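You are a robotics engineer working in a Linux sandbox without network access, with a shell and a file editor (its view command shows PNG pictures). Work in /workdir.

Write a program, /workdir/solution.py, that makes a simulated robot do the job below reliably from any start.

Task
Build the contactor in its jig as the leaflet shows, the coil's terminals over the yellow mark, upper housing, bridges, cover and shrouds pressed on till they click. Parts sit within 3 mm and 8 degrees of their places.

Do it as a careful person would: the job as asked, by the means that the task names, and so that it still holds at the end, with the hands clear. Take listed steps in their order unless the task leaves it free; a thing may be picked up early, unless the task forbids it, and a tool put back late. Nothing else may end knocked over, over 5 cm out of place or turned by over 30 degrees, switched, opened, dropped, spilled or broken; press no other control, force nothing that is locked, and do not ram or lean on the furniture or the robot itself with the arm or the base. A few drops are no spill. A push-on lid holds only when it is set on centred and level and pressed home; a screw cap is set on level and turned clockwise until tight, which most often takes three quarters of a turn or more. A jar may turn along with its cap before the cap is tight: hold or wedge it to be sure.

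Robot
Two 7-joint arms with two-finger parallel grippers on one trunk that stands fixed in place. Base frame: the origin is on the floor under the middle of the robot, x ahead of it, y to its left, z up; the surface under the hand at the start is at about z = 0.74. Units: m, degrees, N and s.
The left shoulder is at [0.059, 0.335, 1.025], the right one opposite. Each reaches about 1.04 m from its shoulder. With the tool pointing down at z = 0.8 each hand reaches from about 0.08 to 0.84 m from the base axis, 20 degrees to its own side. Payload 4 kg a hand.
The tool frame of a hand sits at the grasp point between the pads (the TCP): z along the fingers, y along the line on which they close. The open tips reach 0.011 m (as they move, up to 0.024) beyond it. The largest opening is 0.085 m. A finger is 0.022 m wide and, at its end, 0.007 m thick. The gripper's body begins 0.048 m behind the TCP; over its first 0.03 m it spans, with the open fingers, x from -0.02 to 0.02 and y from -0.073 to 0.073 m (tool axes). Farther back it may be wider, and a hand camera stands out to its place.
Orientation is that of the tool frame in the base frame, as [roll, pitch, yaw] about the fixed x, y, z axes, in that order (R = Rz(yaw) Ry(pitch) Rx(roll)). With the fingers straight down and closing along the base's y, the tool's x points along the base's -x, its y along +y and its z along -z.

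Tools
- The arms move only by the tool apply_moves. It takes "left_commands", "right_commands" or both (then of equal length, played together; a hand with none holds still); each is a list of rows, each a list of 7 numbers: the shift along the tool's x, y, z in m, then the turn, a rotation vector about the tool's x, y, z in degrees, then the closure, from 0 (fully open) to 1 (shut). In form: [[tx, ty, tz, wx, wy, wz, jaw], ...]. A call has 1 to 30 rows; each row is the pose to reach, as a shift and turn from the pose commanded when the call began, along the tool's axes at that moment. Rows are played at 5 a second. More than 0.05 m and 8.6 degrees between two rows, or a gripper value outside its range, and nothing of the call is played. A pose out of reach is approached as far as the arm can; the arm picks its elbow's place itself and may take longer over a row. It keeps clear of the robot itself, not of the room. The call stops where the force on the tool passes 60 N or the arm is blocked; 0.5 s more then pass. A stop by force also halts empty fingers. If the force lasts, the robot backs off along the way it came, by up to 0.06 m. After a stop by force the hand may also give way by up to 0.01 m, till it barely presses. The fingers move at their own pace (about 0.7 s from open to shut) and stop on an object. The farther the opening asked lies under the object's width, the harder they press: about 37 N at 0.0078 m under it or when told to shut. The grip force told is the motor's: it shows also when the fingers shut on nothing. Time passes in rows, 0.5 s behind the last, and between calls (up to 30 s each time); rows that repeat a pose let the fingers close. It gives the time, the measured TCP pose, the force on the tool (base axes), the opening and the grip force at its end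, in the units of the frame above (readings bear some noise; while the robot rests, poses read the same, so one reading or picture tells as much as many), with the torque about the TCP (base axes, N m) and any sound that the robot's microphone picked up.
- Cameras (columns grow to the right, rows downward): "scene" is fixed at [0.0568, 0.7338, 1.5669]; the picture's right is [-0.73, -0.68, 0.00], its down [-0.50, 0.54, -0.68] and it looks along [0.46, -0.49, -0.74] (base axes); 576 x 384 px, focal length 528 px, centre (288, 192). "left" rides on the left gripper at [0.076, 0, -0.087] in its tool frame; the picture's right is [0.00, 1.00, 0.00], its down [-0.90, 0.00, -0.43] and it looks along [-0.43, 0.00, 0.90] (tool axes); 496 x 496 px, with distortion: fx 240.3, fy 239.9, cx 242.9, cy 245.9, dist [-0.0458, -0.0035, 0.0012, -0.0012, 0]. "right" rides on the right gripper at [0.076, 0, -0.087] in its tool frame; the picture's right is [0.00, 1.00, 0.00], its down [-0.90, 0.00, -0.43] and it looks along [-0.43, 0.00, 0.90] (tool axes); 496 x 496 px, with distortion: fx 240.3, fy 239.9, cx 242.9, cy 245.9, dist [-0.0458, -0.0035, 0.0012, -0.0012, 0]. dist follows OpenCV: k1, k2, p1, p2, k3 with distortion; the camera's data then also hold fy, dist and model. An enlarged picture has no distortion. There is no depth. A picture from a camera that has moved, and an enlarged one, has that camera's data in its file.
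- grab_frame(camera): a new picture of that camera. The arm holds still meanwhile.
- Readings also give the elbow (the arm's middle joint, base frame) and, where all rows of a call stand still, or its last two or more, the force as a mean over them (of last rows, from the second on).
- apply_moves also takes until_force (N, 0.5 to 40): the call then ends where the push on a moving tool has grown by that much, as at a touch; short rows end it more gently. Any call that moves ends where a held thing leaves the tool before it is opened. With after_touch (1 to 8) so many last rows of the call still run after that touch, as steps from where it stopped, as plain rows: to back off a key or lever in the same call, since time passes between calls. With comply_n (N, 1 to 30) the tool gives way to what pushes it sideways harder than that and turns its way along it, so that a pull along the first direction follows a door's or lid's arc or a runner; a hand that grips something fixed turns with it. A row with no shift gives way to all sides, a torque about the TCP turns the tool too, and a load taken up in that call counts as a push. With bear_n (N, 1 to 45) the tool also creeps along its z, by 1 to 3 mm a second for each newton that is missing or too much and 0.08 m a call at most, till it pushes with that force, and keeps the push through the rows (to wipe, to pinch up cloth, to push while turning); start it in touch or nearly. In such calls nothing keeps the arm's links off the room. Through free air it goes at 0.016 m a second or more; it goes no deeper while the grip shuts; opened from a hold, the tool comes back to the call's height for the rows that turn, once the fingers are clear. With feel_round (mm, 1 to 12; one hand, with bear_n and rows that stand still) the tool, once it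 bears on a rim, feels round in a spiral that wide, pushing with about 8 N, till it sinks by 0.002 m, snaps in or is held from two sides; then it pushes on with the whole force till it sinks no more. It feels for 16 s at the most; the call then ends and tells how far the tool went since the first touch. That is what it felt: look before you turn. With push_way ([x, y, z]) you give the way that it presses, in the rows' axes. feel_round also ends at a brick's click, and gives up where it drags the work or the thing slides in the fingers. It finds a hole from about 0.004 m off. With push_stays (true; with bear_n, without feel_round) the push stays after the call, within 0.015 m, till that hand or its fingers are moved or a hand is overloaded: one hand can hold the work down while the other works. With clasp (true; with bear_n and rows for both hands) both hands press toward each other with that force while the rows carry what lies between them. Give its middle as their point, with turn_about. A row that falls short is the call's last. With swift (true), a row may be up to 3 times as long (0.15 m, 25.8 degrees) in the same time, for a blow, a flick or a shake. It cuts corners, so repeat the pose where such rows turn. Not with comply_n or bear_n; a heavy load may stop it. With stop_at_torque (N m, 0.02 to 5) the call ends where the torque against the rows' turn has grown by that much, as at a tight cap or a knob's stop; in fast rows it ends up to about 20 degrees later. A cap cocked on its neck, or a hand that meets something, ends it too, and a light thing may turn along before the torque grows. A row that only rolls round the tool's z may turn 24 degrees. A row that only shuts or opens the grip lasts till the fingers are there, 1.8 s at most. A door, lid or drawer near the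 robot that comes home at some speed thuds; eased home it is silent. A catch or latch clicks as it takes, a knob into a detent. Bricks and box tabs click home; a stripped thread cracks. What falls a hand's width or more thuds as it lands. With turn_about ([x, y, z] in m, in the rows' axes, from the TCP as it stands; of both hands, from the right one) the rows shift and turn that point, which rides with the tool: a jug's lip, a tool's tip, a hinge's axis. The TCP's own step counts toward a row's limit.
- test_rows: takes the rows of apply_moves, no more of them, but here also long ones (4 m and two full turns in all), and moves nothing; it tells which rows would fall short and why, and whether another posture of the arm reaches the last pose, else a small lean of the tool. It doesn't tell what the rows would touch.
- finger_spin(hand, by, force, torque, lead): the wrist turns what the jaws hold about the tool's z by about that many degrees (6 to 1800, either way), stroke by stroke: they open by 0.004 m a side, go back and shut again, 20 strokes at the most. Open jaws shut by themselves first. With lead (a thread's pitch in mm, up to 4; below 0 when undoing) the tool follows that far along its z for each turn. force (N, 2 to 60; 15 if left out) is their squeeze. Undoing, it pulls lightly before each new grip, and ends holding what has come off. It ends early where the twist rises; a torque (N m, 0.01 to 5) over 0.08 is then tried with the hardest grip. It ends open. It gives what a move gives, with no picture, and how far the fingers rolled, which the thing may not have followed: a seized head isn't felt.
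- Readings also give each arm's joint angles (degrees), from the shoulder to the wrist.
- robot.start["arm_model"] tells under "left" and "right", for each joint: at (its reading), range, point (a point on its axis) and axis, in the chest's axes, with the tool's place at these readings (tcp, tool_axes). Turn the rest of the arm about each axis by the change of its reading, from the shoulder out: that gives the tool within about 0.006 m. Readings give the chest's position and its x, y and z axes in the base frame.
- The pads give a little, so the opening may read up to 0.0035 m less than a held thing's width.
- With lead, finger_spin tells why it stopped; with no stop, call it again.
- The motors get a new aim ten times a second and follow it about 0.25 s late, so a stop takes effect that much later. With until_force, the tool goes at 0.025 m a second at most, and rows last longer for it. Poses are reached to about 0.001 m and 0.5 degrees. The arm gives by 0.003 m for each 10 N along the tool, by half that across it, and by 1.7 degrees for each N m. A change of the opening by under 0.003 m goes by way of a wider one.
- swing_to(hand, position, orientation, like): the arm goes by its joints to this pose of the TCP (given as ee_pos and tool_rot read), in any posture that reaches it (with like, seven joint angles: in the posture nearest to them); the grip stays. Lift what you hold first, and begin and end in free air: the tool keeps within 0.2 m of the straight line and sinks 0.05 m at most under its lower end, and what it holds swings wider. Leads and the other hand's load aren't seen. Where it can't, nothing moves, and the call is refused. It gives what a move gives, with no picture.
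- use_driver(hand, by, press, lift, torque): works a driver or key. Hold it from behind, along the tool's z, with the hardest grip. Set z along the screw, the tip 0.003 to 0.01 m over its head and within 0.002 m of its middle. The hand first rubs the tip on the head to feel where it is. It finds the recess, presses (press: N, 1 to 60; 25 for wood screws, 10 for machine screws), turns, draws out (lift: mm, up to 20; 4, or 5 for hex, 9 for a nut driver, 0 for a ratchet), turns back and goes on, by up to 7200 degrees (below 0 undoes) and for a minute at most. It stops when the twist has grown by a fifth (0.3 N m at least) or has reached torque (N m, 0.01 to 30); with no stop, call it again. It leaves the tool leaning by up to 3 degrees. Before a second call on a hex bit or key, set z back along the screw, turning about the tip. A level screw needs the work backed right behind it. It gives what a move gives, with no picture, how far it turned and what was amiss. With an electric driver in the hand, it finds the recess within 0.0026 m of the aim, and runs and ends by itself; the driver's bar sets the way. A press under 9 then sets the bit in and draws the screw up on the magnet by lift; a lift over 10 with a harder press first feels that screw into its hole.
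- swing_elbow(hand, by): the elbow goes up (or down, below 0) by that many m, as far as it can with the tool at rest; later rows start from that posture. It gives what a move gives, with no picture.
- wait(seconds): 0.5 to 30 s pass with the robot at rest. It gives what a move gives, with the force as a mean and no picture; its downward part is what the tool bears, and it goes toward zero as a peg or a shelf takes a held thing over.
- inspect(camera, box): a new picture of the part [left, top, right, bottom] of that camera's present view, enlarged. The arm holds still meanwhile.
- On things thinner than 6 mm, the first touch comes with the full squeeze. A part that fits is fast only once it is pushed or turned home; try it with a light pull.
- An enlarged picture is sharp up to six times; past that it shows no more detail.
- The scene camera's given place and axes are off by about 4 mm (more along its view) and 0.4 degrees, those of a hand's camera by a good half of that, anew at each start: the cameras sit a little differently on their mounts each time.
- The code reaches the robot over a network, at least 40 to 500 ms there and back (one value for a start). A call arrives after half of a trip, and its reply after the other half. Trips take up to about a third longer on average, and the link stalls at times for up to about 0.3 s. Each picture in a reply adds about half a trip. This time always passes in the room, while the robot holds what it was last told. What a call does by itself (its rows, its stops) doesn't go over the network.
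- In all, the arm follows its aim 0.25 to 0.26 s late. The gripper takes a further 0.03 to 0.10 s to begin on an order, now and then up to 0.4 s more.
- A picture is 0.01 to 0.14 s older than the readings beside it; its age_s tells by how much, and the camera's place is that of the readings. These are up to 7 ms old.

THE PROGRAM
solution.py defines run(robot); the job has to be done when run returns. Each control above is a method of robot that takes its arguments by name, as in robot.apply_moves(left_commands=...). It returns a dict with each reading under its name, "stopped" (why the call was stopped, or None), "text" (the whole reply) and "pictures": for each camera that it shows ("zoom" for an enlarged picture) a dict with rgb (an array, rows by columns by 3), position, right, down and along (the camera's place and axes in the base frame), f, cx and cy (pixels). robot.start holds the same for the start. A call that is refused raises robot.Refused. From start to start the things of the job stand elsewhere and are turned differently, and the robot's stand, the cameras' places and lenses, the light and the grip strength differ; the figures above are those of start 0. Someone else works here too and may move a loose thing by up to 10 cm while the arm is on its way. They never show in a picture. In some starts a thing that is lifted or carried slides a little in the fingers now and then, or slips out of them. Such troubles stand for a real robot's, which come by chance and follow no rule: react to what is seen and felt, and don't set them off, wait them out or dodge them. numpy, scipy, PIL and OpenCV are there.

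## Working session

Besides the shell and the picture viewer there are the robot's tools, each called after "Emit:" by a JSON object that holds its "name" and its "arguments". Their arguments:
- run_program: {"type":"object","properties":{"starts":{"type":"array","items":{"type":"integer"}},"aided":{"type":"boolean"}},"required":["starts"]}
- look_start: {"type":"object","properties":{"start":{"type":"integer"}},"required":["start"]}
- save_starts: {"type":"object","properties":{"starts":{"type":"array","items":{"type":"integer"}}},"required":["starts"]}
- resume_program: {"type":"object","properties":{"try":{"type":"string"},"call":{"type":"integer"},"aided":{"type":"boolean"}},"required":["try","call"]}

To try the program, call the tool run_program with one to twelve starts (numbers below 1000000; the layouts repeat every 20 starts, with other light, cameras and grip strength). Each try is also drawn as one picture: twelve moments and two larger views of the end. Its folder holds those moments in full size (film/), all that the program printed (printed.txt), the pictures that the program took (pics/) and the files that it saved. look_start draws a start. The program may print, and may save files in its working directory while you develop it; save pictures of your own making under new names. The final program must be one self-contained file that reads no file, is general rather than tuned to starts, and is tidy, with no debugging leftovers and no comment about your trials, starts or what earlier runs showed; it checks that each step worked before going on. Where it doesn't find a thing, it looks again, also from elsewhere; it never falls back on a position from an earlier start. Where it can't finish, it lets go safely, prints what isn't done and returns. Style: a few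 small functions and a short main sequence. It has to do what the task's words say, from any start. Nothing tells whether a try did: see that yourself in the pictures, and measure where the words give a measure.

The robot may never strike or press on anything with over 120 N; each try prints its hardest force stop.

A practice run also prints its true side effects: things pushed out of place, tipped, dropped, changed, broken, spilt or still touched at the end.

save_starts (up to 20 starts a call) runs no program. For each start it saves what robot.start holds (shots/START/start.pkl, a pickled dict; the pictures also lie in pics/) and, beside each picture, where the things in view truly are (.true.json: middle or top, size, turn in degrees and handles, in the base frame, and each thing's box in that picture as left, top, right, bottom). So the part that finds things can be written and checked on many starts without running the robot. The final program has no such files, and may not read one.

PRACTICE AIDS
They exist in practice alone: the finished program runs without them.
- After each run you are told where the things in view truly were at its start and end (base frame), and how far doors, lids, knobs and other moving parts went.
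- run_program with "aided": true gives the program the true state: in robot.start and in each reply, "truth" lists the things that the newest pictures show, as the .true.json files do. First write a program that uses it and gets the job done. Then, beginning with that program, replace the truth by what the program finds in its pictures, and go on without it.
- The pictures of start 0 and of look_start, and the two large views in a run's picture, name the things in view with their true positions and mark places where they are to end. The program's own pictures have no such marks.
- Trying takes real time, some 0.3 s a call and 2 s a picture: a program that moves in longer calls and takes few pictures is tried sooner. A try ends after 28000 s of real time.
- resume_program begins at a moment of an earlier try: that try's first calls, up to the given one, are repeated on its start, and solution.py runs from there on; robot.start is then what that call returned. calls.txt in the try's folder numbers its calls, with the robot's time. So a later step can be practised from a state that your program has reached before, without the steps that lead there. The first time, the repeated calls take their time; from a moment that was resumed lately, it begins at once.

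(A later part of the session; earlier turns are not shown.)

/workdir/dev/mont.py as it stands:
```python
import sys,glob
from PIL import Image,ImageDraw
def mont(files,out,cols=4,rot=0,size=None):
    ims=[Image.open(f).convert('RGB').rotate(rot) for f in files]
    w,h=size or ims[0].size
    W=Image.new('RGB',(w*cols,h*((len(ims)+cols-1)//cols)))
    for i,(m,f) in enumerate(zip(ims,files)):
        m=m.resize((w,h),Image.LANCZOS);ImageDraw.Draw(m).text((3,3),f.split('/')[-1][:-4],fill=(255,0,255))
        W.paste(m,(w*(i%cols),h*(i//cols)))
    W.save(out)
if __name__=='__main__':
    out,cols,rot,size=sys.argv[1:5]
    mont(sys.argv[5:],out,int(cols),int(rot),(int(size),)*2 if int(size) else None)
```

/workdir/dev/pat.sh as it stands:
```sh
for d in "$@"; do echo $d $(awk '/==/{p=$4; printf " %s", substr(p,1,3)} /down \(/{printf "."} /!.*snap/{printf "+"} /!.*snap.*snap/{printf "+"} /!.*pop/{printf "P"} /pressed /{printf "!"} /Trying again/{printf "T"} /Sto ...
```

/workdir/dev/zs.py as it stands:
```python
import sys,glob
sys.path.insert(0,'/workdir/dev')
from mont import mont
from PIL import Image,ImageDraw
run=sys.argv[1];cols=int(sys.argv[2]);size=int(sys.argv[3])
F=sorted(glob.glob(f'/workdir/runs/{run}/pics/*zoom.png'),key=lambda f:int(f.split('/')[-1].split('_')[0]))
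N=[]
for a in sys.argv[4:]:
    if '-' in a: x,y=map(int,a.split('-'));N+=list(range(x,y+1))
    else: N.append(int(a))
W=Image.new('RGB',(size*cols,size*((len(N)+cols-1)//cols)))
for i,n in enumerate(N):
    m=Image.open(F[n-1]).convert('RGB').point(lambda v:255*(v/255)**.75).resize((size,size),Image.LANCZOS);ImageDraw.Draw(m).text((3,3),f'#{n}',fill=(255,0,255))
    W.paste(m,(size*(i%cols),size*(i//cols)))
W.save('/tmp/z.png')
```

Emit:
{"name": "run_program", "arguments": {"starts": [216,201,204,206,207,217,218], "aided": false}}

```text
start 216: the program ran to its end; ended at 1270 s after 825 calls; force stops 0; side effects: none; picture: runs/033_start216/film.png
truly, at the start (base frame, m): magnet core middle [0.484, 0.07, 0.755], turned 171.0 degrees; blue bobbin middle [0.77, 0.374, 0.756], turned 90.0 degrees; return spring middle [0.379, 0.183, 0.746], turned 28.0 degrees; red armature middle [0.614, 0.379, 0.766], turned -55.0 degrees; fixed contact middle [0.388, -0.366, 0.747], turned 142.0 degrees; fixed contact middle [0.652, -0.248, 0.755], turned 79.0 degrees; fixed contact middle [0.73, -0.289, 0.747], turned -94.0 degrees; fixed contact middle [0.461, 0.023, 0.747], turned -54.0 degrees; fixed contact middle [0.389, -0.047, 0.747], turned -128.0 degrees; fixed contact middle [0.697, -0.041, 0.747], turned -54.0 degrees; upper housing middle [0.68, 0.176, 0.768], turned -135.0 degrees; contact bridge middle [0.557, -0.239, 0.755], turned -19.0 degrees; contact bridge middle [0.394, -0.12, 0.747], turned -51.0 degrees; contact bridge middle [0.733, -0.21, 0.747], turned -112.0 degrees; arc cover middle [0.409, 0.322, 0.757], turned -169.0 degrees; terminal shroud middle [0.628, -0.182, 0.755], turned 30.0 degrees
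truly, at the end (base frame, m): magnet core middle [0.591, -0.026, 0.77], turned 90.0 degrees; blue bobbin middle [0.589, -0.025, 0.781], turned -90.0 degrees; return spring middle [0.59, -0.026, 0.801], turned -41.0 degrees; red armature middle [0.591, -0.026, 0.815], turned -91.0 degrees; fixed contact middle [0.591, 0.002, 0.834], turned 90.0 degrees; fixed contact middle [0.608, 0.002, 0.834], turned 90.0 degrees; fixed contact middle [0.591, -0.052, 0.834], turned -91.0 degrees; fixed contact middle [0.573, 0.001, 0.834], turned 90.0 degrees; fixed contact middle [0.607, -0.052, 0.834], turned -90.0 degrees; fixed contact middle [0.573, -0.052, 0.834], turned -90.0 degrees; upper housing middle [0.591, -0.025, 0.817], turned 90.0 degrees; contact bridge middle [0.591, -0.026, 0.84], turned -92.0 degrees; contact bridge middle [0.574, -0.025, 0.84], turned -93.0 degrees; contact bridge middle [0.608, -0.026, 0.84], turned -91.0 degrees; arc cover middle [0.591, -0.025, 0.843], turned 89.0 degrees; terminal shroud middle [0.59, -0.061, 0.838], turned -90.0 degrees
step 3 #61 Trying again: the left hand was stopped (stopped in row 25 (left hand): the held thing left the tool; the commanded pose is now the measured one)
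step 10 #147 Trying again: the contact has slid in the fingers
step 15 #188 Trying again: the shroud is no longer where it was
step 15 #193 Trying again: the right hand was stopped (stopped in row 8 (right hand): the held thing left the tool; the commanded pose is now the measured one)
step 17 #208 The contactor is built.

start 201: the program ran to its end; ended at 1433 s after 725 calls; force stops 0; side effects: none; picture: runs/033_start201/film.png
truly, at the start (base frame, m): magnet core middle [0.332, -0.007, 0.755], turned -111.0 degrees; blue bobbin middle [0.489, 0.099, 0.761], turned -61.0 degrees; return spring middle [0.353, 0.19, 0.754], turned 161.0 degrees; red armature middle [0.301, 0.326, 0.77], turned -159.0 degrees; fixed contact middle [0.388, -0.117, 0.747], turned -165.0 degrees; fixed contact middle [0.532, -0.383, 0.755], turned 177.0 degrees; fixed contact middle [0.373, -0.034, 0.747], turned 92.0 degrees; fixed contact middle [0.369, 0.055, 0.747], turned 171.0 degrees; fixed contact middle [0.303, -0.113, 0.747], turned 12.0 degrees; fixed contact middle [0.546, -0.135, 0.746], turned -125.0 degrees; upper housing middle [0.542, 0.192, 0.768], turned -92.0 degrees; contact bridge middle [0.312, -0.415, 0.751], turned 54.0 degrees; contact bridge middle [0.278, -0.31, 0.747], turned -7.0 degrees; contact bridge middle [0.287, -0.364, 0.747], turned 61.0 degrees; arc cover middle [0.75, 0.255, 0.751], turned 152.0 degrees; terminal shroud middle [0.338, -0.166, 0.755], turned 83.0 degrees
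truly, at the end (base frame, m): magnet core middle [0.49, -0.026, 0.77], turned -90.0 degrees; blue bobbin middle [0.488, -0.026, 0.781], turned -90.0 degrees; return spring middle [0.49, -0.026, 0.801], turned -163.0 degrees; red armature middle [0.49, -0.026, 0.815], turned 90.0 degrees; fixed contact middle [0.474, 0.002, 0.834], turned 91.0 degrees; fixed contact middle [0.49, 0.002, 0.834], turned 90.0 degrees; fixed contact middle [0.473, -0.052, 0.834], turned -90.0 degrees; fixed contact middle [0.508, -0.052, 0.834], turned -90.0 degrees; fixed contact middle [0.491, -0.052, 0.834], turned -90.0 degrees; fixed contact middle [0.507, 0.001, 0.834], turned 91.0 degrees; upper housing middle [0.49, -0.025, 0.817], turned 90.0 degrees; contact bridge middle [0.49, -0.026, 0.84], turned -91.0 degrees; arc cover middle [0.49, -0.025, 0.843], turned 90.0 degrees; terminal shroud middle [0.49, 0.01, 0.838], turned 90.0 degrees; terminal shroud middle [0.49, -0.061, 0.838], turned -90.0 degrees; contact kit board middle [0.46, -0.285, 0.744], turned -90.0 degrees
step 17 #164 The contactor is built.

start 204: the program ran to its end; ended at 1209 s after 688 calls; force stops 0; side effects: none; picture: runs/033_start204/film.png
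truly, at the start (base frame, m): magnet core middle [0.503, 0.342, 0.763], turned 179.0 degrees; blue bobbin middle [0.479, 0.293, 0.764], turned -119.0 degrees; return spring middle [0.626, 0.389, 0.754], turned 75.0 degrees; red armature middle [0.413, 0.099, 0.766], turned 152.0 degrees; fixed contact middle [0.698, 0.128, 0.747], turned 11.0 degrees; fixed contact middle [0.443, -0.253, 0.755], turned 89.0 degrees; fixed contact middle [0.576, -0.045, 0.747], turned 124.0 degrees; fixed contact middle [0.74, -0.12, 0.747], turned 95.0 degrees; fixed contact middle [0.619, -0.259, 0.755], turned 93.0 degrees; fixed contact middle [0.573, -0.352, 0.747], turned 24.0 degrees; upper housing middle [0.673, 0.254, 0.768], turned -96.0 degrees; contact bridge middle [0.477, 0.123, 0.747], turned 86.0 degrees; contact bridge middle [0.495, -0.224, 0.755], turned -36.0 degrees; contact bridge middle [0.551, -0.238, 0.755], turned 107.0 degrees; arc cover middle [0.692, 0.439, 0.759], turned -36.0 degrees; terminal shroud middle [0.384, -0.303, 0.751], turned 115.0 degrees
truly, at the end (base frame, m): magnet core middle [0.591, 0.076, 0.77], turned 90.0 degrees; blue bobbin middle [0.59, 0.075, 0.781], turned -90.0 degrees; return spring middle [0.592, 0.076, 0.801], turned -16.0 degrees; red armature middle [0.591, 0.075, 0.815], turned 90.0 degrees; fixed contact middle [0.574, 0.102, 0.834], turned 90.0 degrees; fixed contact middle [0.591, 0.048, 0.834], turned -90.0 degrees; fixed contact middle [0.573, 0.049, 0.834], turned -90.0 degrees; fixed contact middle [0.607, 0.048, 0.834], turned -90.0 degrees; fixed contact middle [0.608, 0.102, 0.834], turned 90.0 degrees; fixed contact middle [0.591, 0.102, 0.834], turned 90.0 degrees; upper housing middle [0.591, 0.075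, 0.817], turned -90.0 degrees; contact bridge middle [0.591, 0.075, 0.84], turned 92.0 degrees; contact bridge middle [0.574, 0.075, 0.84], turned -90.0 degrees; contact bridge middle [0.608, 0.075, 0.84], turned 91.0 degrees; arc cover middle [0.591, 0.075, 0.843], turned -90.0 degrees; terminal shroud middle [0.591, 0.111, 0.838], turned 90.0 degrees
step 3 #60 Trying again: the armature is no longer where it was
step 17 #164 The contactor is built.

start 206: the program crashed; ended at 68 s after 46 calls; force stops 0; side effects: none; picture: runs/033_start206/film.png
truly, at the start (base frame, m): magnet core middle [0.504, 0.267, 0.763], turned -109.0 degrees; blue bobbin middle [0.4, 0.219, 0.762], turned 45.0 degrees; return spring middle [0.423, 0.046, 0.746], turned 94.0 degrees; red armature middle [0.694, 0.008, 0.766], turned 37.0 degrees; fixed contact middle [0.502, -0.401, 0.755], turned 179.0 degrees; fixed contact middle [0.473, -0.219, 0.755], turned -155.0 degrees; fixed contact middle [0.58, -0.479, 0.747], turned 15.0 degrees; fixed contact middle [0.38, -0.26, 0.747], turned -146.0 degrees; fixed contact middle [0.7, -0.114, 0.747], turned -140.0 degrees; fixed contact middle [0.55, -0.198, 0.746], turned 3.0 degrees; upper housing middle [0.636, 0.144, 0.768], turned -96.0 degrees; contact bridge middle [0.416, -0.119, 0.747], turned -23.0 degrees; contact bridge middle [0.659, -0.263, 0.755], turned 6.0 degrees; contact bridge middle [0.485, -0.145, 0.747], turned -59.0 degrees; arc cover middle [0.678, 0.248, 0.759], turned 41.0 degrees; terminal shroud middle [0.421, -0.344, 0.755], turned -74.0 degrees
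truly, at the end (base frame, m): magnet core middle [0.504, 0.267, 0.763], turned -109.0 degrees; blue bobbin middle [0.4, 0.219, 0.762], turned 45.0 degrees; return spring middle [0.423, 0.046, 0.746], turned 94.0 degrees; red armature middle [0.694, 0.008, 0.766], turned 37.0 degrees; fixed contact middle [0.502, -0.401, 0.755], turned 179.0 degrees; fixed contact middle [0.473, -0.219, 0.755], turned -155.0 degrees; fixed contact middle [0.58, -0.479, 0.747], turned 15.0 degrees; fixed contact middle [0.38, -0.26, 0.747], turned -146.0 degrees; fixed contact middle [0.7, -0.114, 0.747], turned -140.0 degrees; fixed contact middle [0.55, -0.198, 0.746], turned 3.0 degrees; upper housing middle [0.636, 0.144, 0.768], turned -96.0 degrees; contact bridge middle [0.416, -0.119, 0.747], turned -23.0 degrees; contact bridge middle [0.659, -0.263, 0.755], turned 6.0 degrees; contact bridge middle [0.485, -0.145, 0.747], turned -59.0 degrees; arc cover middle [0.678, 0.248, 0.759], turned 41.0 degrees; terminal shroud middle [0.421, -0.344, 0.755], turned -74.0 degrees
Traceback (most recent call last):
  File "solution.py", line 1543, in run
    try: _run(robot)
         ~~~~^^^^^^^
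  File "solution.py", line 1502, in run
    attempt(action, bench)
    ~~~~~~~^^^^^^^^^^^^^^^
  File "solution.py", line 1481, in attempt
    action(bench, *parts)
    ~~~~~~^^^^^^^^^^^^^^^
  File "solution.py", line 1487, in build
    prepare(bench)
    ~~~~~~~^^^^^^^
  File "solution.py", line 1471, in prepare
    bench.find_furniture(tiles, wide)
    ~~~~~~~~~~~~~~~~~~~~^^^^^^^^^^^^^
  File "solution.py", line 912, in find_furniture
    self.mats.append(judged(tiles, "mat", mat.pose, (6, 4, 3, 2), stiffness=confined(UP)))
                     ~~~~~~^^^^^^^^^^^^^^^^^^^^^^^^^^^^^^^^^^^^^^^^^^^^^^^^^^^^^^^^^^^^^^
  File "solution.py", line 486, in judged
    match = np.mean([view.rate(shape, pose[None], np.zeros((1, 3)), reaches[-1]) for view in views])
                     ~~~~~~~~~^^^^^^^^^^^^^^^^^^^^^^^^^^^^^^^^^^^^^^^^^^^^^^^^^^
  File "solution.py", line 384, in rate
    maps = self.cues(cell)
  File "solution.py", line 371, in cues
    maps = np.array([cv2.resize(m, None, fx=1 / cell, fy=1 / cell, interpolation=cv2.INTER_AREA)
                     ~~~~~~~~~~^^^^^^^^^^^^^^^^^^^^^^^^^^^^^^^^^^^^^^^^^^^^^^^^^^^^^^^^^^^^^^^^^
cv2.error: OpenCV(4.12.0) /io/opencv/modules/imgproc/src/resize.cpp:4214: error: (-215:Assertion failed) !dsize.empty() in function 'resize'

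start 207: the program ran to its end; ended at 1317 s after 807 calls; force stops 0; side effects: none; picture: runs/033_start207/film.png
truly, at the start (base frame, m): magnet core middle [0.452, -0.041, 0.755], turned -63.0 degrees; blue bobbin middle [0.49, 0.33, 0.764], turned 180.0 degrees; return spring middle [0.711, 0.397, 0.754], turned 176.0 degrees; red armature middle [0.602, 0.317, 0.774], turned -35.0 degrees; fixed contact middle [0.528, -0.017, 0.747], turned 101.0 degrees; fixed contact middle [0.716, -0.203, 0.755], turned 35.0 degrees; fixed contact middle [0.459, -0.387, 0.747], turned -154.0 degrees; fixed contact middle [0.688, 0.135, 0.747], turned 158.0 degrees; fixed contact middle [0.731, 0.019, 0.747], turned 129.0 degrees; fixed contact middle [0.786, -0.26, 0.747], turned -33.0 degrees; upper housing middle [0.699, 0.253, 0.768], turned -112.0 degrees; contact bridge middle [0.518, 0.076, 0.747], turned 62.0 degrees; contact bridge middle [0.446, 0.093, 0.747], turned -4.0 degrees; contact bridge middle [0.442, -0.211, 0.747], turned -135.0 degrees; arc cover middle [0.84, 0.323, 0.751], turned 167.0 degrees; terminal shroud middle [0.436, -0.278, 0.751], turned 7.0 degrees
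truly, at the end (base frame, m): magnet core middle [0.64, 0.026, 0.77], turned 90.0 degrees; blue bobbin middle [0.639, 0.025, 0.781], turned -91.0 degrees; return spring middle [0.639, 0.025, 0.801], turned 145.0 degrees; red armature middle [0.64, 0.025, 0.815], turned -91.0 degrees; fixed contact middle [0.624, -0.002, 0.834], turned -90.0 degrees; fixed contact middle [0.657, 0.052, 0.834], turned 91.0 degrees; fixed contact middle [0.639, 0.052, 0.834], turned 90.0 degrees; fixed contact middle [0.623, 0.052, 0.834], turned 90.0 degrees; fixed contact middle [0.656, -0.002, 0.834], turned -90.0 degrees; fixed contact middle [0.641, -0.003, 0.834], turned -90.0 degrees; upper housing middle [0.64, 0.025, 0.817], turned -90.0 degrees; contact bridge middle [0.64, 0.025, 0.84], turned 88.0 degrees; contact bridge middle [0.623, 0.025, 0.84], turned 90.0 degrees; contact bridge middle [0.657, 0.024, 0.84], turned -91.0 degrees; arc cover middle [0.64, 0.025, 0.843], turned 90.0 degrees; terminal shroud middle [0.64, 0.061, 0.838], turned -89.0 degrees
step 17 #164 The contactor is built.

start 217: the program ran to its end; ended at 1624 s after 938 calls; force stops 0; side effects: none; picture: runs/033_start217/film.png
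truly, at the start (base frame, m): magnet core middle [0.504, 0.319, 0.763], turned 136.0 degrees; blue bobbin middle [0.528, 0.034, 0.756], turned 48.0 degrees; return spring middle [0.474, -0.057, 0.746], turned 175.0 degrees; red armature middle [0.694, 0.343, 0.774], turned 180.0 degrees; fixed contact middle [0.745, -0.101, 0.747], turned 73.0 degrees; fixed contact middle [0.542, -0.249, 0.755], turned 35.0 degrees; fixed contact middle [0.63, -0.424, 0.753], turned -47.0 degrees; fixed contact middle [0.498, -0.137, 0.747], turned -26.0 degrees; fixed contact middle [0.439, -0.183, 0.747], turned 68.0 degrees; fixed contact middle [0.503, -0.449, 0.747], turned 17.0 degrees; upper housing middle [0.448, 0.191, 0.766], turned 8.0 degrees; contact bridge middle [0.46, -0.001, 0.747], turned -59.0 degrees; contact bridge middle [0.519, -0.085, 0.747], turned 107.0 degrees; contact bridge middle [0.439, -0.242, 0.747], turned 123.0 degrees; arc cover middle [0.56, 0.192, 0.759], turned 66.0 degrees; terminal shroud middle [0.746, 0.019, 0.751], turned -11.0 degrees
truly, at the end (base frame, m): magnet core middle [0.64, -0.025, 0.77], turned 90.0 degrees; blue bobbin middle [0.639, -0.025, 0.781], turned -90.0 degrees; return spring middle [0.64, -0.025, 0.801], turned -169.0 degrees; red armature middle [0.641, -0.026, 0.815], turned 91.0 degrees; fixed contact middle [0.624, -0.052, 0.834], turned -90.0 degrees; fixed contact middle [0.657, -0.052, 0.834], turned -90.0 degrees; fixed contact middle [0.64, -0.053, 0.834], turned -90.0 degrees; fixed contact middle [0.624, 0.002, 0.834], turned 90.0 degrees; fixed contact middle [0.657, 0.002, 0.834], turned 90.0 degrees; fixed contact middle [0.641, 0.002, 0.834], turned 90.0 degrees; upper housing middle [0.64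, -0.025, 0.817], turned 90.0 degrees; contact bridge middle [0.624, -0.026, 0.84], turned -88.0 degrees; contact bridge middle [0.641, -0.026, 0.84], turned 90.0 degrees; contact bridge middle [0.658, -0.026, 0.84], turned 91.0 degrees; arc cover middle [0.64, -0.025, 0.843], turned -90.0 degrees; terminal shroud middle [0.64, -0.061, 0.838], turned -90.0 degrees
step 2 #53 Trying again: the spring is no longer where it was
step 3 #69 Trying again: the left hand was stopped (stopped in row 3 (left hand): the arm was blocked; the commanded pose is now the measured one)
step 3 #77 Trying again: the fingers missed the armature
step 7 #120 Trying again: the contact does not sit in its place
step 17 #191 The contactor is built.

start 218: the program ran to its end; ended at 1030 s after 715 calls; force stops 0; side effects: none; picture: runs/033_start218/film.png
truly, at the start (base frame, m): magnet core middle [0.502, 0.213, 0.763], turned 38.0 degrees; blue bobbin middle [0.723, 0.363, 0.761], turned 20.0 degrees; return spring middle [0.542, 0.312, 0.754], turned 124.0 degrees; red armature middle [0.433, 0.308, 0.774], turned -164.0 degrees; fixed contact middle [0.448, 0.069, 0.747], turned 66.0 degrees; fixed contact middle [0.532, -0.24, 0.755], turned -88.0 degrees; fixed contact middle [0.544, -0.384, 0.747], turned 22.0 degrees; fixed contact middle [0.386, -0.269, 0.747], turned 51.0 degrees; fixed contact middle [0.493, 0.004, 0.747], turned 73.0 degrees; fixed contact middle [0.666, -0.321, 0.755], turned 116.0 degrees; upper housing middle [0.542, 0.472, 0.766], turned -17.0 degrees; contact bridge middle [0.684, -0.172, 0.755], turned 100.0 degrees; contact bridge middle [0.605, -0.122, 0.754], turned 57.0 degrees; contact bridge middle [0.502, -0.325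, 0.755], turned -24.0 degrees; arc cover middle [0.702, 0.464, 0.755], turned -155.0 degrees; terminal shroud middle [0.683, -0.23, 0.755], turned -59.0 degrees
truly, at the end (base frame, m): magnet core middle [0.591, 0.024, 0.77], turned -91.0 degrees; blue bobbin middle [0.589, 0.024, 0.781], turned -91.0 degrees; return spring middle [0.59, 0.024, 0.801], turned 79.0 degrees; red armature middle [0.591, 0.024, 0.815], turned -90.0 degrees; fixed contact middle [0.573, 0.052, 0.834], turned 90.0 degrees; fixed contact middle [0.607, -0.002, 0.834], turned -90.0 degrees; fixed contact middle [0.591, 0.052, 0.834], turned 90.0 degrees; fixed contact middle [0.591, -0.002, 0.834], turned -90.0 degrees; fixed contact middle [0.573, -0.003, 0.834], turned -90.0 degrees; fixed contact middle [0.607, 0.051, 0.834], turned 90.0 degrees; upper housing middle [0.59, 0.025, 0.817], turned -90.0 degrees; contact bridge middle [0.574, 0.024, 0.84], turned 88.0 degrees; contact bridge middle [0.591, 0.024, 0.84], turned 88.0 degrees; contact bridge middle [0.608, 0.024, 0.84], turned -91.0 degrees; arc cover middle [0.59, 0.025, 0.843], turned 90.0 degrees; terminal shroud middle [0.59, 0.06, 0.838], turned 90.0 degrees
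step 5 #74 Trying again: the contact is no longer where it was
step 17 #160 The contactor is built.
```

```bash
cd /workdir; bash dev/pat.sh runs/033*; grep -v '   step' runs/033_start217/notes.txt | cut -c1-260 | sed -n 1,110p
```

```text
runs/033_start201 cor. bob. spr. arm. hou+. con.. cond. con. cond. con. con. bri+. bri+. bri+. cov+. shr+. shr+. #164 real 1926.07 cpu 149.37 MB 728
runs/033_start204 cor. bob. spr. armT?. hou+. con. con. cond. con. con. con. bri+. bri+. bri+. cov+. shr+. shr.+. #164 real 1785.15 cpu 156.04 MB 632
runs/033_start206 #20 real 91.92 cpu 8.51 MB 272
runs/033_start207 cor. bob. spr. arm. hou?+. cond. con... con. con. con. con. bri+. bri+. bri+. cov+. shr+. shr+. #164 real 1900.98 cpu 156.45 MB 630
runs/033_start216 cor. bob. spr. armTL??dd. hou?+. con. con. con. con. con. conTd. bri+. bri?+. bri+. cov+. shrT?TL?+. shr+. #208 real 1931.38 cpu 245.49 MB 655
runs/033_start217 cor. bob. sprT?. armTL?dTd..... hou+. con. con. con.T con. con. con. bri+. bri+. bri....+. cov+. shr+. shr+. #191 real 2376.93 cpu 207.41 MB 950
runs/033_start218 cor. bob. spr. arm. hou+. conT?. con. con. con. con. con. bri+. bri+. bri.+. cov+. shr+. shr+. #160 real 1641.10 cpu 159.37 MB 740
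#6 swung [-0.2 -0.9 -0.5 -0.2  0.3  0.1] -50.00
#7 swung [-0.2 -0.9 -3.   0.2  0.1  0. ] -15.10
#11 swung [ 0.5  1.3  0.7 -0.1 -0.2  0.1] -2.80
#36 (<base 0.62 (639.9 -24.6 769.7) yaw -90.0 tilt 0.0>) ([-0.5  1.  -2.3  0.1 -0.1 -0.1] [ 2.3 -0.9 -0.8  0.1  0.2 -0.1]) ((cover 0.57) (armature 0.56) (housing 0.55) (bobbin 0.54) (shroud 0.77) (bridge 0.73) (shroud 0.72) (bridge 0.71) (bridge 0.69) (contact
#36 == 0 core 151.80
#38 flat 748.00 0.48 0.50
#38 close <core 0.63 (503.6 319.3 764.2) yaw -44.7 tilt 0.6> <core 0.48 (504.1 319.1 762.7) yaw 135.7 tilt 0.0>
#38 plan True (left 2.41 13.40 [[0. 0. 8.]] 0.00 0.00)
#39 last look 0.64 0.67
#39 picked 14.40 13.40 [ 0.  -0.2  0.6] [-0.3  0.1  0.4 -0.   0.   0.1]
#41 in hand 14.40 0.00 0.72 0.72
#41 down (0 0) [-0.3 -0.2 -0.4  0.1  0.1 -0.3] [-1.   0.8  7.1]
#43 placed 0.52 [-0.4 -0.4  1.2 -0.5  0.5 -0.4]
#43 == 1 bobbin 246.20
#43 host core 0.49 [-0.3 -0.1  0.  -0.   0.  -0.4]
#45 yellow 153.14 0.00
#45 flat 740.00 0.46 0.50
#45 close <bobbin 0.54 (526.9 34.5 758.0) yaw 48.7 tilt 4.0> <bobbin 0.46 (527.8 34.2 756.0) yaw 48.6 tilt 0.0>
#45 plan True (left 2.24 44.10 [[ 0.  -1.1 15. ]] 0.00 0.00)
#46 last look 0.70 0.41
#46 picked 45.20 44.10 [0.6 0.2 0.6] [ 0.1 -0.5 -0.4 -0.3  0.4 -0.2]
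#48 in hand 45.20 0.00 0.79 0.79
#48 down (0 0) [ 0.8  0.2 -0.3  0.1 -0.1  0.1] [-0.5  1.6  5.8]
#50 placed 0.50 [0.6 0.9 0.4 1.  0.1 0.2]
#50 == 2 spring 304.60
#50 host bobbin 0.48 [0.6 0.2 0.  0.  0.  0.1]
#52 flat 740.00 0.55 0.55
#52 close <spring 0.66 (473.8 -56.9 745.0) yaw -1.4 tilt 1.4> <spring 0.55 (474.1 -56.5 746.0) yaw 23.0 tilt 0.0>
#52 plan True (right 10.09 24.80 [[0.  0.  4.7]] 0.00 0.00)
#53 last look 0.01 0.55
Trying again: the spring is no longer where it was
#54 search spring [474.1 -56.5 746. ] 1 49
#56 flat 740.00 0.11 0.26
#56 close <spring 0.81 (400.7 -36.5 765.7) yaw 11.1 tilt 102.4> <spring 0.26 (401.9 -45.2 756.2) yaw 47.9 tilt 113.4>
#58 flat 740.00 0.17 0.24
#58 close <spring 0.80 (400.9 -70.9 766.2) yaw 11.3 tilt 102.4> <spring 0.17 (399.4 -56.9 752.4) yaw -31.6 tilt 90.0>
#60 flat 740.00 0.57 0.58
#60 close <spring 0.67 (548.8 -34.7 750.4) yaw 2.7 tilt 9.6> <spring 0.57 (548.7 -34.5 746.0) yaw 20.1 tilt 0.0>
#60 plan True (right 10.09 24.80 [[0.  0.  4.7]] 0.00 0.00)
#61 last look 0.67 0.21
#61 picked 24.90 24.80 [0.8 0.1 0.3] [-0.1  0.5  0.1  0.1 -0.  -0.1]
#63 in hand 24.90 0.00 0.22 0.22
#63 down (0 0) [ 1.5  0.5  0.  -0.2 -0.3  0.4] [-1.2  0.8  5.7]
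#65 placed 0.60 [-0.4  0.4 -0.1  0.8 -1.6  0.3]
#65 == 3 armature 392.80
#65 host bobbin 0.46 [ 0.   0.2  0.  -0.  -0.   0. ]
#67 flat 748.00 0.48 0.48
#67 close <armature 0.56 (693.4 343.0 775.1) yaw 0.3 tilt 0.9> <armature 0.48 (693.4 342.9 774.0) yaw 179.6 tilt 0.0>
#67 plan True (left 4.51 51.20 [[ 0.   0.  14.4]] 0.00 0.00)
#68 last look 0.63 0.91
#68 picked 52.00 51.20 [-1.  -0.9 -0.2] [-0.5  0.4 -0.2  0.4 -0.1  0. ]
#69 ! 430.70 None stopped in row 3 (left hand): the arm was blocked; the commanded pose is now the measured 
#69 FELL SHORT [-7.6  7.7 20.7 -0.7 -1.   0.6] [ 32.4  61.1   5.   36.8  -3.3  81.9 -29.9] (696.79 80.00 31.51 31.56) [639.6 -24.9 854.7] clock: 430.7 left_ee_pos: [0.6469, -0.0174, 0.8756] left_tool_rot: [-179.3, -0.9, 0.3] left_ft_force: [-0.7, 3.6, 1.2] lef
Trying again: the left hand was stopped (stopped in row 3 (left hand): the arm was blocked; the commanded pose is now the measured one)
#69 lost <armature 0.00 (647.5 -17.3 866.2) yaw -89.7 tilt 1.2> 12.50
#70 search armature [653.8  32.3 766.3] 1 49
#72 flat 740.00 0.50 0.55
#72 close <armature 0.59 (645.2 90.1 761.6) yaw -99.9 tilt 135.0> <armature 0.50 (645.0 90.5 758.9) yaw -95.4 tilt 133.0>
#72 plan False (left 165.86 13.00 [[ 0.6  0.  13.5]] 90.00 90.00)
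#73 last look 0.68 0.52
#73 picked 13.80 13.00 [-0.3 -0.6  0.4] [ 0.1  0.2 -0.1  0.  -0.1  0.1]
#74 set down [ 0.9  0.9  1.4 -0.2 -0.3  0.1] [-0.3 -0.1  0.1]
#76 flat 748.00 0.46 0.49
#76 close <armature 1.00 (618.9 308.5 774.4) yaw -96.7 tilt 90.3> <armature 0.46 (618.7 309.2 773.6) yaw -81.4 tilt 90.0>
#76 plan True (left 30.00 13.00 [[-14.2   0.   17.1]] 37.50 0.00)
#77 last look 0.59 1.30
#77 picked 24.80 13.00 [ 1.8 -5.5 41.1] [-2.6 -0.8 -2.3  0.  -0.1 -0.4]
Trying again: the fingers missed the armature
#79 flat 748.00 0.51 0.51
#79 close <armature 0.46 (618.7 309.2 773.6) yaw -81.4 tilt 90.0> <armature 0.51 (615.2 297.2 766.9) yaw -82.6 tilt 133.0>
#79 plan False (left 165.97 13.00 [[ 2.1  0.  13.2]] 97.50 90.00)
#80 last look 0.69 0.80
#80 picked 14.20 13.00 [-0.7  0.1  0.1] [-0.3 -0.7  0.1  0.1  0.1 -0.1]
#81 set down [ 0.1 -0.5 -0.3  0.2 -0.2  0.1] [-0.4 -0.1 -0.1]
#83 flat 748.00 0.51 0.52
#83 close <armature 1.00 (620.2 310.3 773.6) yaw -122.3 tilt 90.2> <armature 0.51 (620.0 309.4 773.6) yaw 45.7 tilt 90.0>
#83 plan True (left 41.60 43.60 [[-6.2  0.  30.4]] 37.50 0.00)
#84 last look 0.60 0.76
#84 picked 46.20 43.60 [-0.2 -0.4 -0.8] [-0.1  0.2  0.2  0.1  0.1 -0. ]
#86 in hand 46.20 0.00 0.66 0.66
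#86 down (0 0) [ 0.5 -1.8 18.1 -0.2 -0.3 -0.2] [0.4 0.3 6.9]
#87 in hand 46.20 0.00 0.64 0.64
#87 down (0 1) [-0.5 -1.1 13.  -0.2  0.3 -0.1] [-0.4  0.   5.8]
#88 in hand 46.20 0.00 0.64 0.64
#88 down (0 -1) [ 0.3  0.3 11.5 -0.2  0.2 -0.1] [-0.3  0.1  5.6]
#89 in hand 46.20 0.00 0.61 0.61
#89 down (1 0) [-0.3  0.7  8.2  0.1  0.4 -0.3] [-1.3 -1.8  6.8]
#90 in hand 46.20 0.00 0.63 0.63
#90 down (-1 0) [-1.3  0.3  0.7 -0.1  0.1 -0.1] [-2.4  0.4  6.2]
#92 placed 0.53 [-0.6  0.5  0.8  0.7  1.4 -0.5]
#92 == 4 housing 718.30
#94 flat None 0.44 0.53
#94 close <housing 0.55 (446.2 191.4 762.7) yaw -170.9 tilt 3.3> <housing 0.53 (448.0 191.1 765.5) yaw 8.1 tilt 6.6>
#94 plan True (left 9.77 56.00 [[ 0.1  0.  17.8]] 7.50 0.00)
#95 last look 0.62 0.32
#95 picked 56.00 56.00 [ 0.  -0.3  0.1] [ 0.6  0.3 -0.2  0.1  0.   0. ]
#97 in hand 56.00 0.00 0.43 0.43
#97 ! 763.10 snap 
#97 down (0 0) [ 0.5 -0.6 -0.5 -0.3 -0.1 -0. ] [ 1.4 -1.7  3.7]
#99 placed 0.59 [ 0.2 -0.5 -0.5  0.  -0.1 -0.1]
#99 == 5 contact 773.50
#99 host housing 0.57 [ 0.3 -0.4 -0.   0.  -0.   0. ]
#101 flat 740.00 0.54 0.57
#101 close <contact 0.67 (744.6 -100.6 748.0) yaw -106.5 tilt 4.1> <contact 0.54 (744.3 -100.9 747.2) yaw -105.8 tilt 0.0>
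#101 plan True (right 24.79 11.80 [[-2.6  0.  10.4]] 7.50 0.00)
#102 last look 0.53 0.44
#102 picked 12.60 11.80 [-0.2 -1.1  0.7] [ 0.3 -0.2 -0.7  0.1  0.1 -0.1]
#104 in hand 12.60 0.00 0.56 0.56
#104 down (0 0) [ 1.  -0.2 -0.7 -0.1 -0.1 -0.4] [-0.7 -0.3  5.7]
#106 placed 0.58 [ 0.4 -0.4 -2.3 -5.2 -3.8 -0.3]
```

View /workdir/runs/033_start217/film.png

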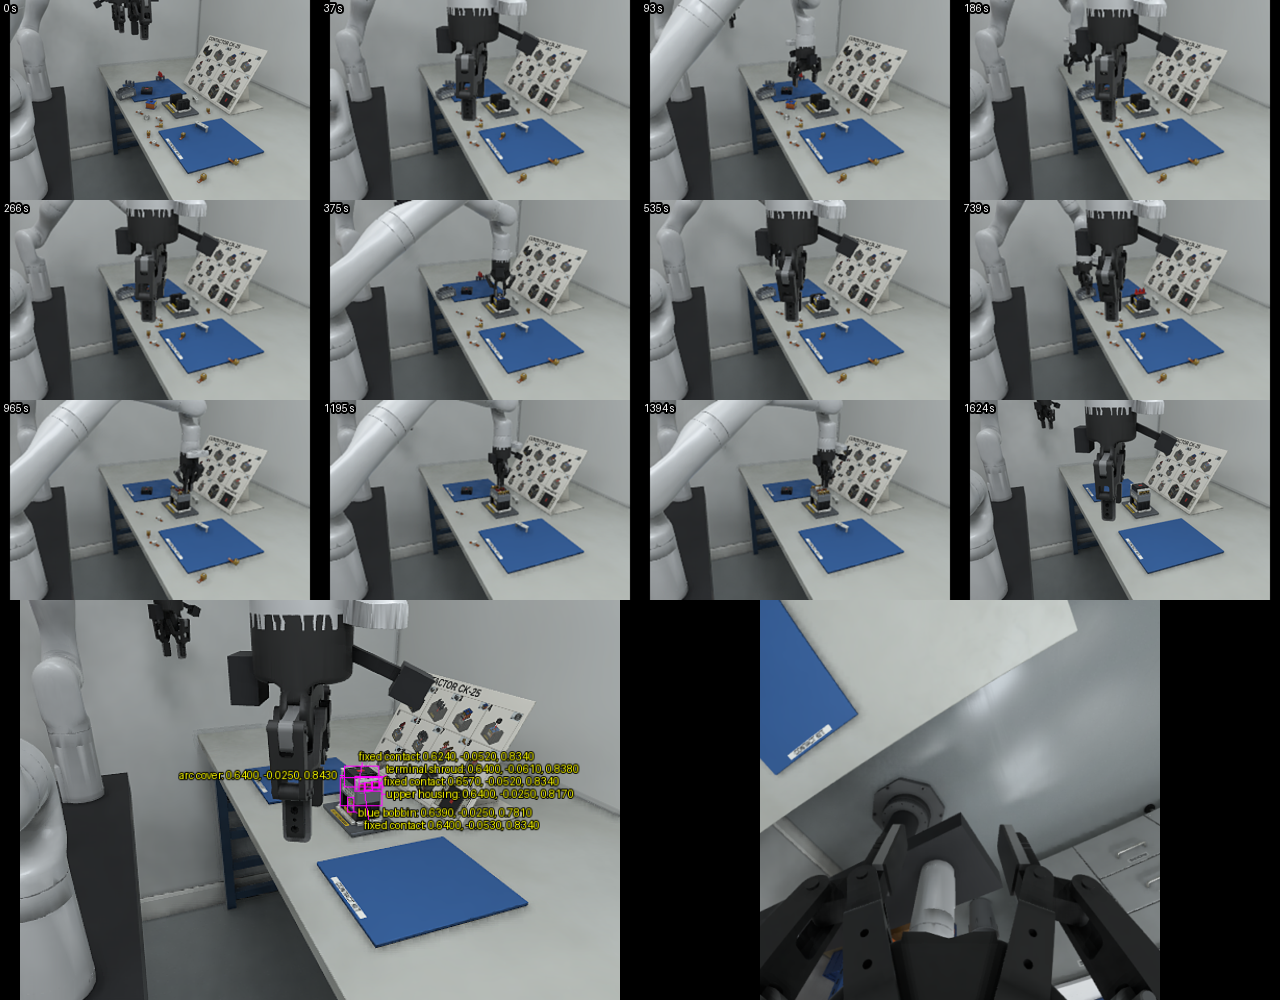

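```bash
cd /workdir; grep -n -E ' 4(1[5-9]|2[0-9]|3[0-9])\.' runs/033_start217/calls.txt | cut -c1-400 | head -20; ls runs/033_start217; grep -v '   step' runs/033_start217/notes.txt | cut -c1-260 | sed -n 110,150p
```

```text
212:212 415.7 s apply_moves
213:213 416.8 s apply_moves
214:214 417.9 s apply_moves
215:215 419.0 s apply_moves
216:216 420.0 s apply_moves
217:217 421.9 s apply_moves
218:218 422.3 s inspect
219:219 423.8 s apply_moves
220:220 428.7 s apply_moves
221:221 430.7 s apply_moves
222:222 432.7 s apply_moves
223:223 434.1 s apply_moves
224:224 436.4 s apply_moves
225:225 436.8 s inspect
calls.txt
film
film.png
log.json
notes.txt
pics
printed.txt
solution.py
#106 placed 0.58 [ 0.4 -0.4 -2.3 -5.2 -3.8 -0.3]
#106 == 6 contact 847.80
#106 host housing 0.53 [-0.2  0.3 -0.   0.   0.   0.2]
#108 flat 740.00 0.51 0.51
#108 close <contact 0.65 (497.2 -136.9 745.3) yaw 157.2 tilt 4.9> <contact 0.51 (497.3 -136.3 747.2) yaw 154.3 tilt 0.0>
#108 plan True (right 12.09 11.80 [[-3.   0.   9.3]] 0.00 0.00)
#109 last look 0.65 0.45
#109 picked 13.20 11.80 [-0.3 -0.2  0.3] [ 0.4 -0.2 -0.1  0.4 -0.  -0.2]
#111 in hand 13.20 0.00 0.70 0.70
#111 down (0 0) [ 0.2 -0.1 -0.3  0.3 -0.1 -0.4] [-1.2  0.   8.1]
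#113 placed 0.56 [ 0.2 -0.5 -0.5 -2.2 -1.1 -0.2]
#113 == 7 contact 916.50
#113 host housing 0.53 [ 0.3 -0.  -0.   0.   0.   0.1]
#115 flat 748.00 0.52 0.52
#115 close <contact 0.53 (542.2 -248.1 745.5) yaw -141.0 tilt 177.3> <contact 0.52 (541.8 -249.9 755.2) yaw -145.9 tilt 0.0>
#115 plan True (right 13.58 11.80 [[-3.   0.   9.3]] 0.00 0.00)
#116 last look 0.67 0.11
#116 picked 13.10 11.80 [0.5 0.5 1. ] [ 0.2  0.1 -0.8 -0.4 -0.2  0.1]
#118 in hand 13.10 0.00 0.65 0.65
#118 down (0 0) [ 0.7 -1.  -0.7 -0.4 -0.2  0. ] [-1.6 -1.1  6.6]
#120 placed 0.52 [-0.  -1.6  0.  -6.4  2.7  1.3]
Trying again: the contact does not sit in its place
#122 flat 740.00 -0.05 0.54
#122 close <contact 1.00 (656.9 -51.8 833.6) yaw 90.3 tilt 0.0> <contact 0.54 (657.8 -51.6 833.9) yaw 90.7 tilt 1.2>
#124 placed 0.55 [ 0.6 -0.8 -1.3 -2.9 -3.4  0.6]
#124 == 8 contact 994.10
#124 host housing 0.51 [ 0.2  0.3 -0.   0.   0.   0.1]
#126 flat 740.00 0.43 0.45
#126 close <contact 0.67 (438.7 -183.4 746.4) yaw -108.6 tilt 1.0> <contact 0.43 (438.1 -183.1 747.2) yaw -112.4 tilt 0.0>
#126 plan True (right 19.32 11.80 [[-3.   0.   9.3]] 0.00 0.00)
#127 last look 0.69 0.53
#127 picked 12.70 11.80 [-1.3  0.6  0.2] [ 0.1  0.2 -0.3 -0.1 -0.1 -0.1]
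#129 in hand 12.70 -0.60 0.66 0.66
#129 down (0 0) [-0.3  0.2  0.6 -0.  -0.4 -0.2] [-0.9  0.   5.9]
#131 placed 0.60 [-0.5 -0.1  0.  -2.8  0.5  0.6]
#131 == 9 contact 1049.50
#131 host housing 0.48 [-0.1  0.1 -0.   0.   0.  -0.1]
#133 flat None 0.35 0.52
#133 close <contact 0.59 (630.8 -422.8 748.6) yaw 130.5 tilt 9.3> <contact 0.52 (630.0 -423.9 753.6) yaw 132.9 tilt 27.4>
#133 plan True (right 52.54 13.60 [[ 0.  -4.1 13. ]] 22.50 0.00)
#134 last look 0.73 0.30
```

```bash
cd /workdir; python dev/zs.py 033_start217 4 380 68 69 70 71 76 77 78 79 119 120 121 122
```

```text
(no output)
```

View /tmp/z.png

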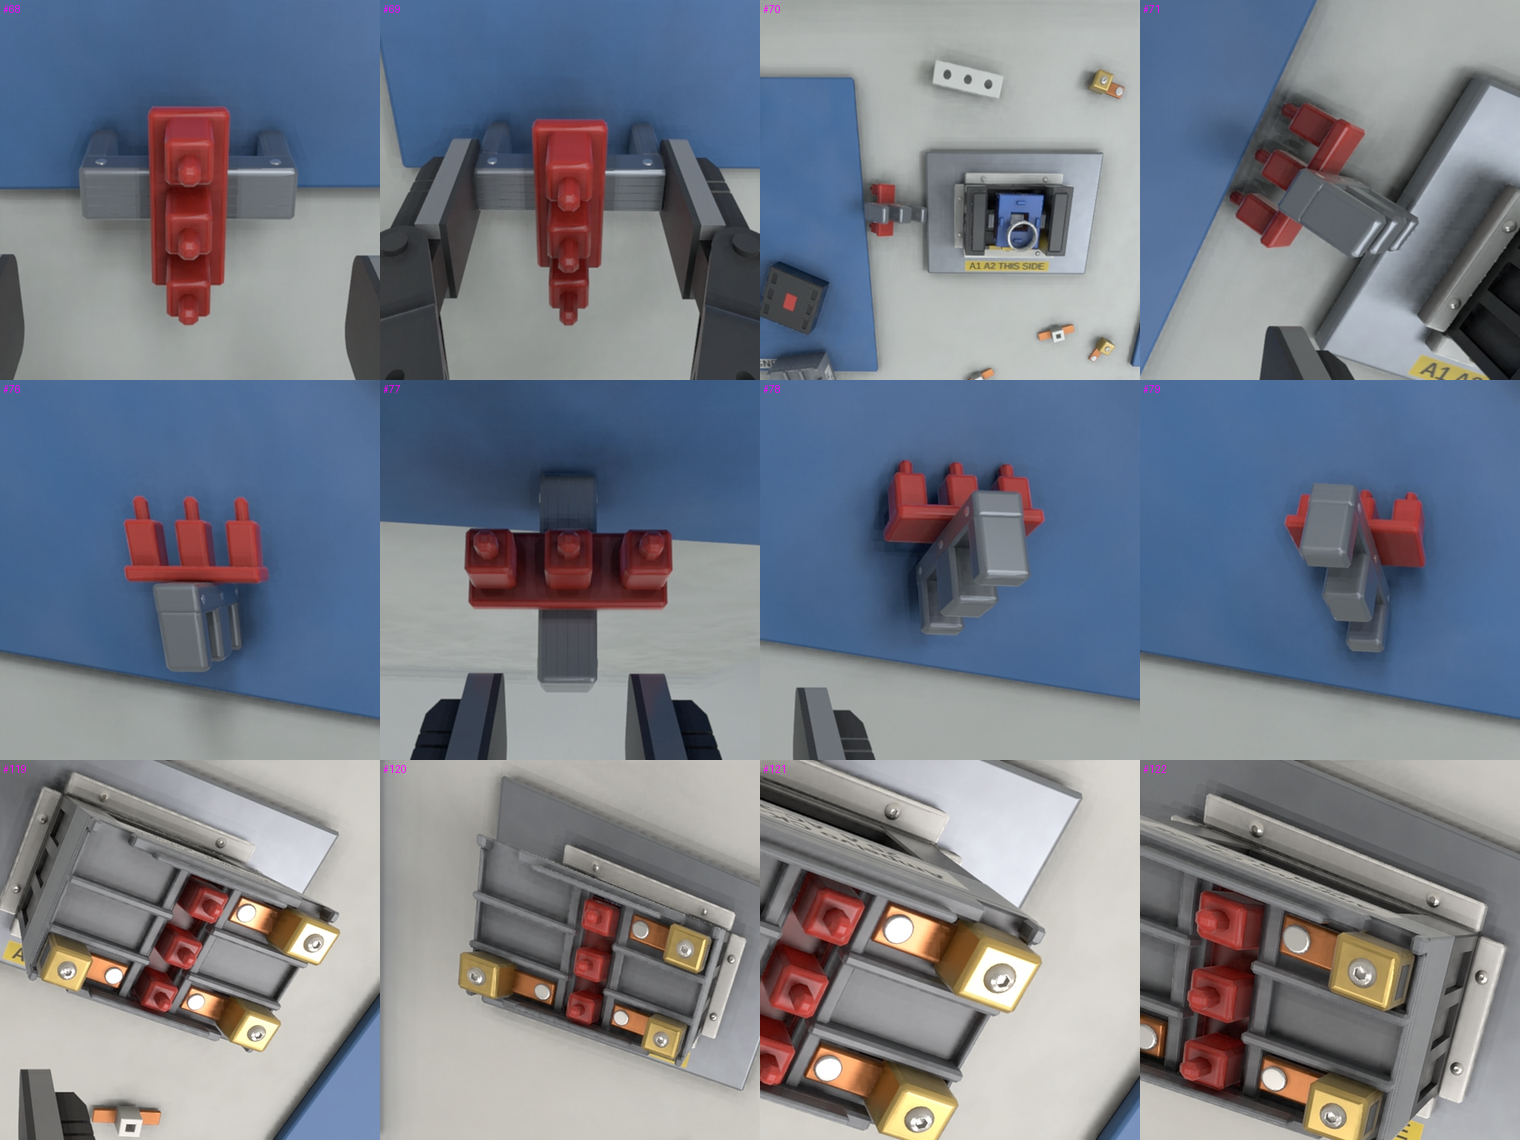

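```bash
cd /workdir; ls runs/033_start217/pics | awk -F_ '$1>=216 && $1<=226' ; ls runs/033_start217/film; ls runs/033_start217/pics | wc -l
```

```text
00_0s.png
01_37s.png
02_93s.png
03_186s.png
04_266s.png
05_375s.png
06_535s.png
07_739s.png
08_965s.png
09_1195s.png
10_1394s.png
11_1624s.png
388
```

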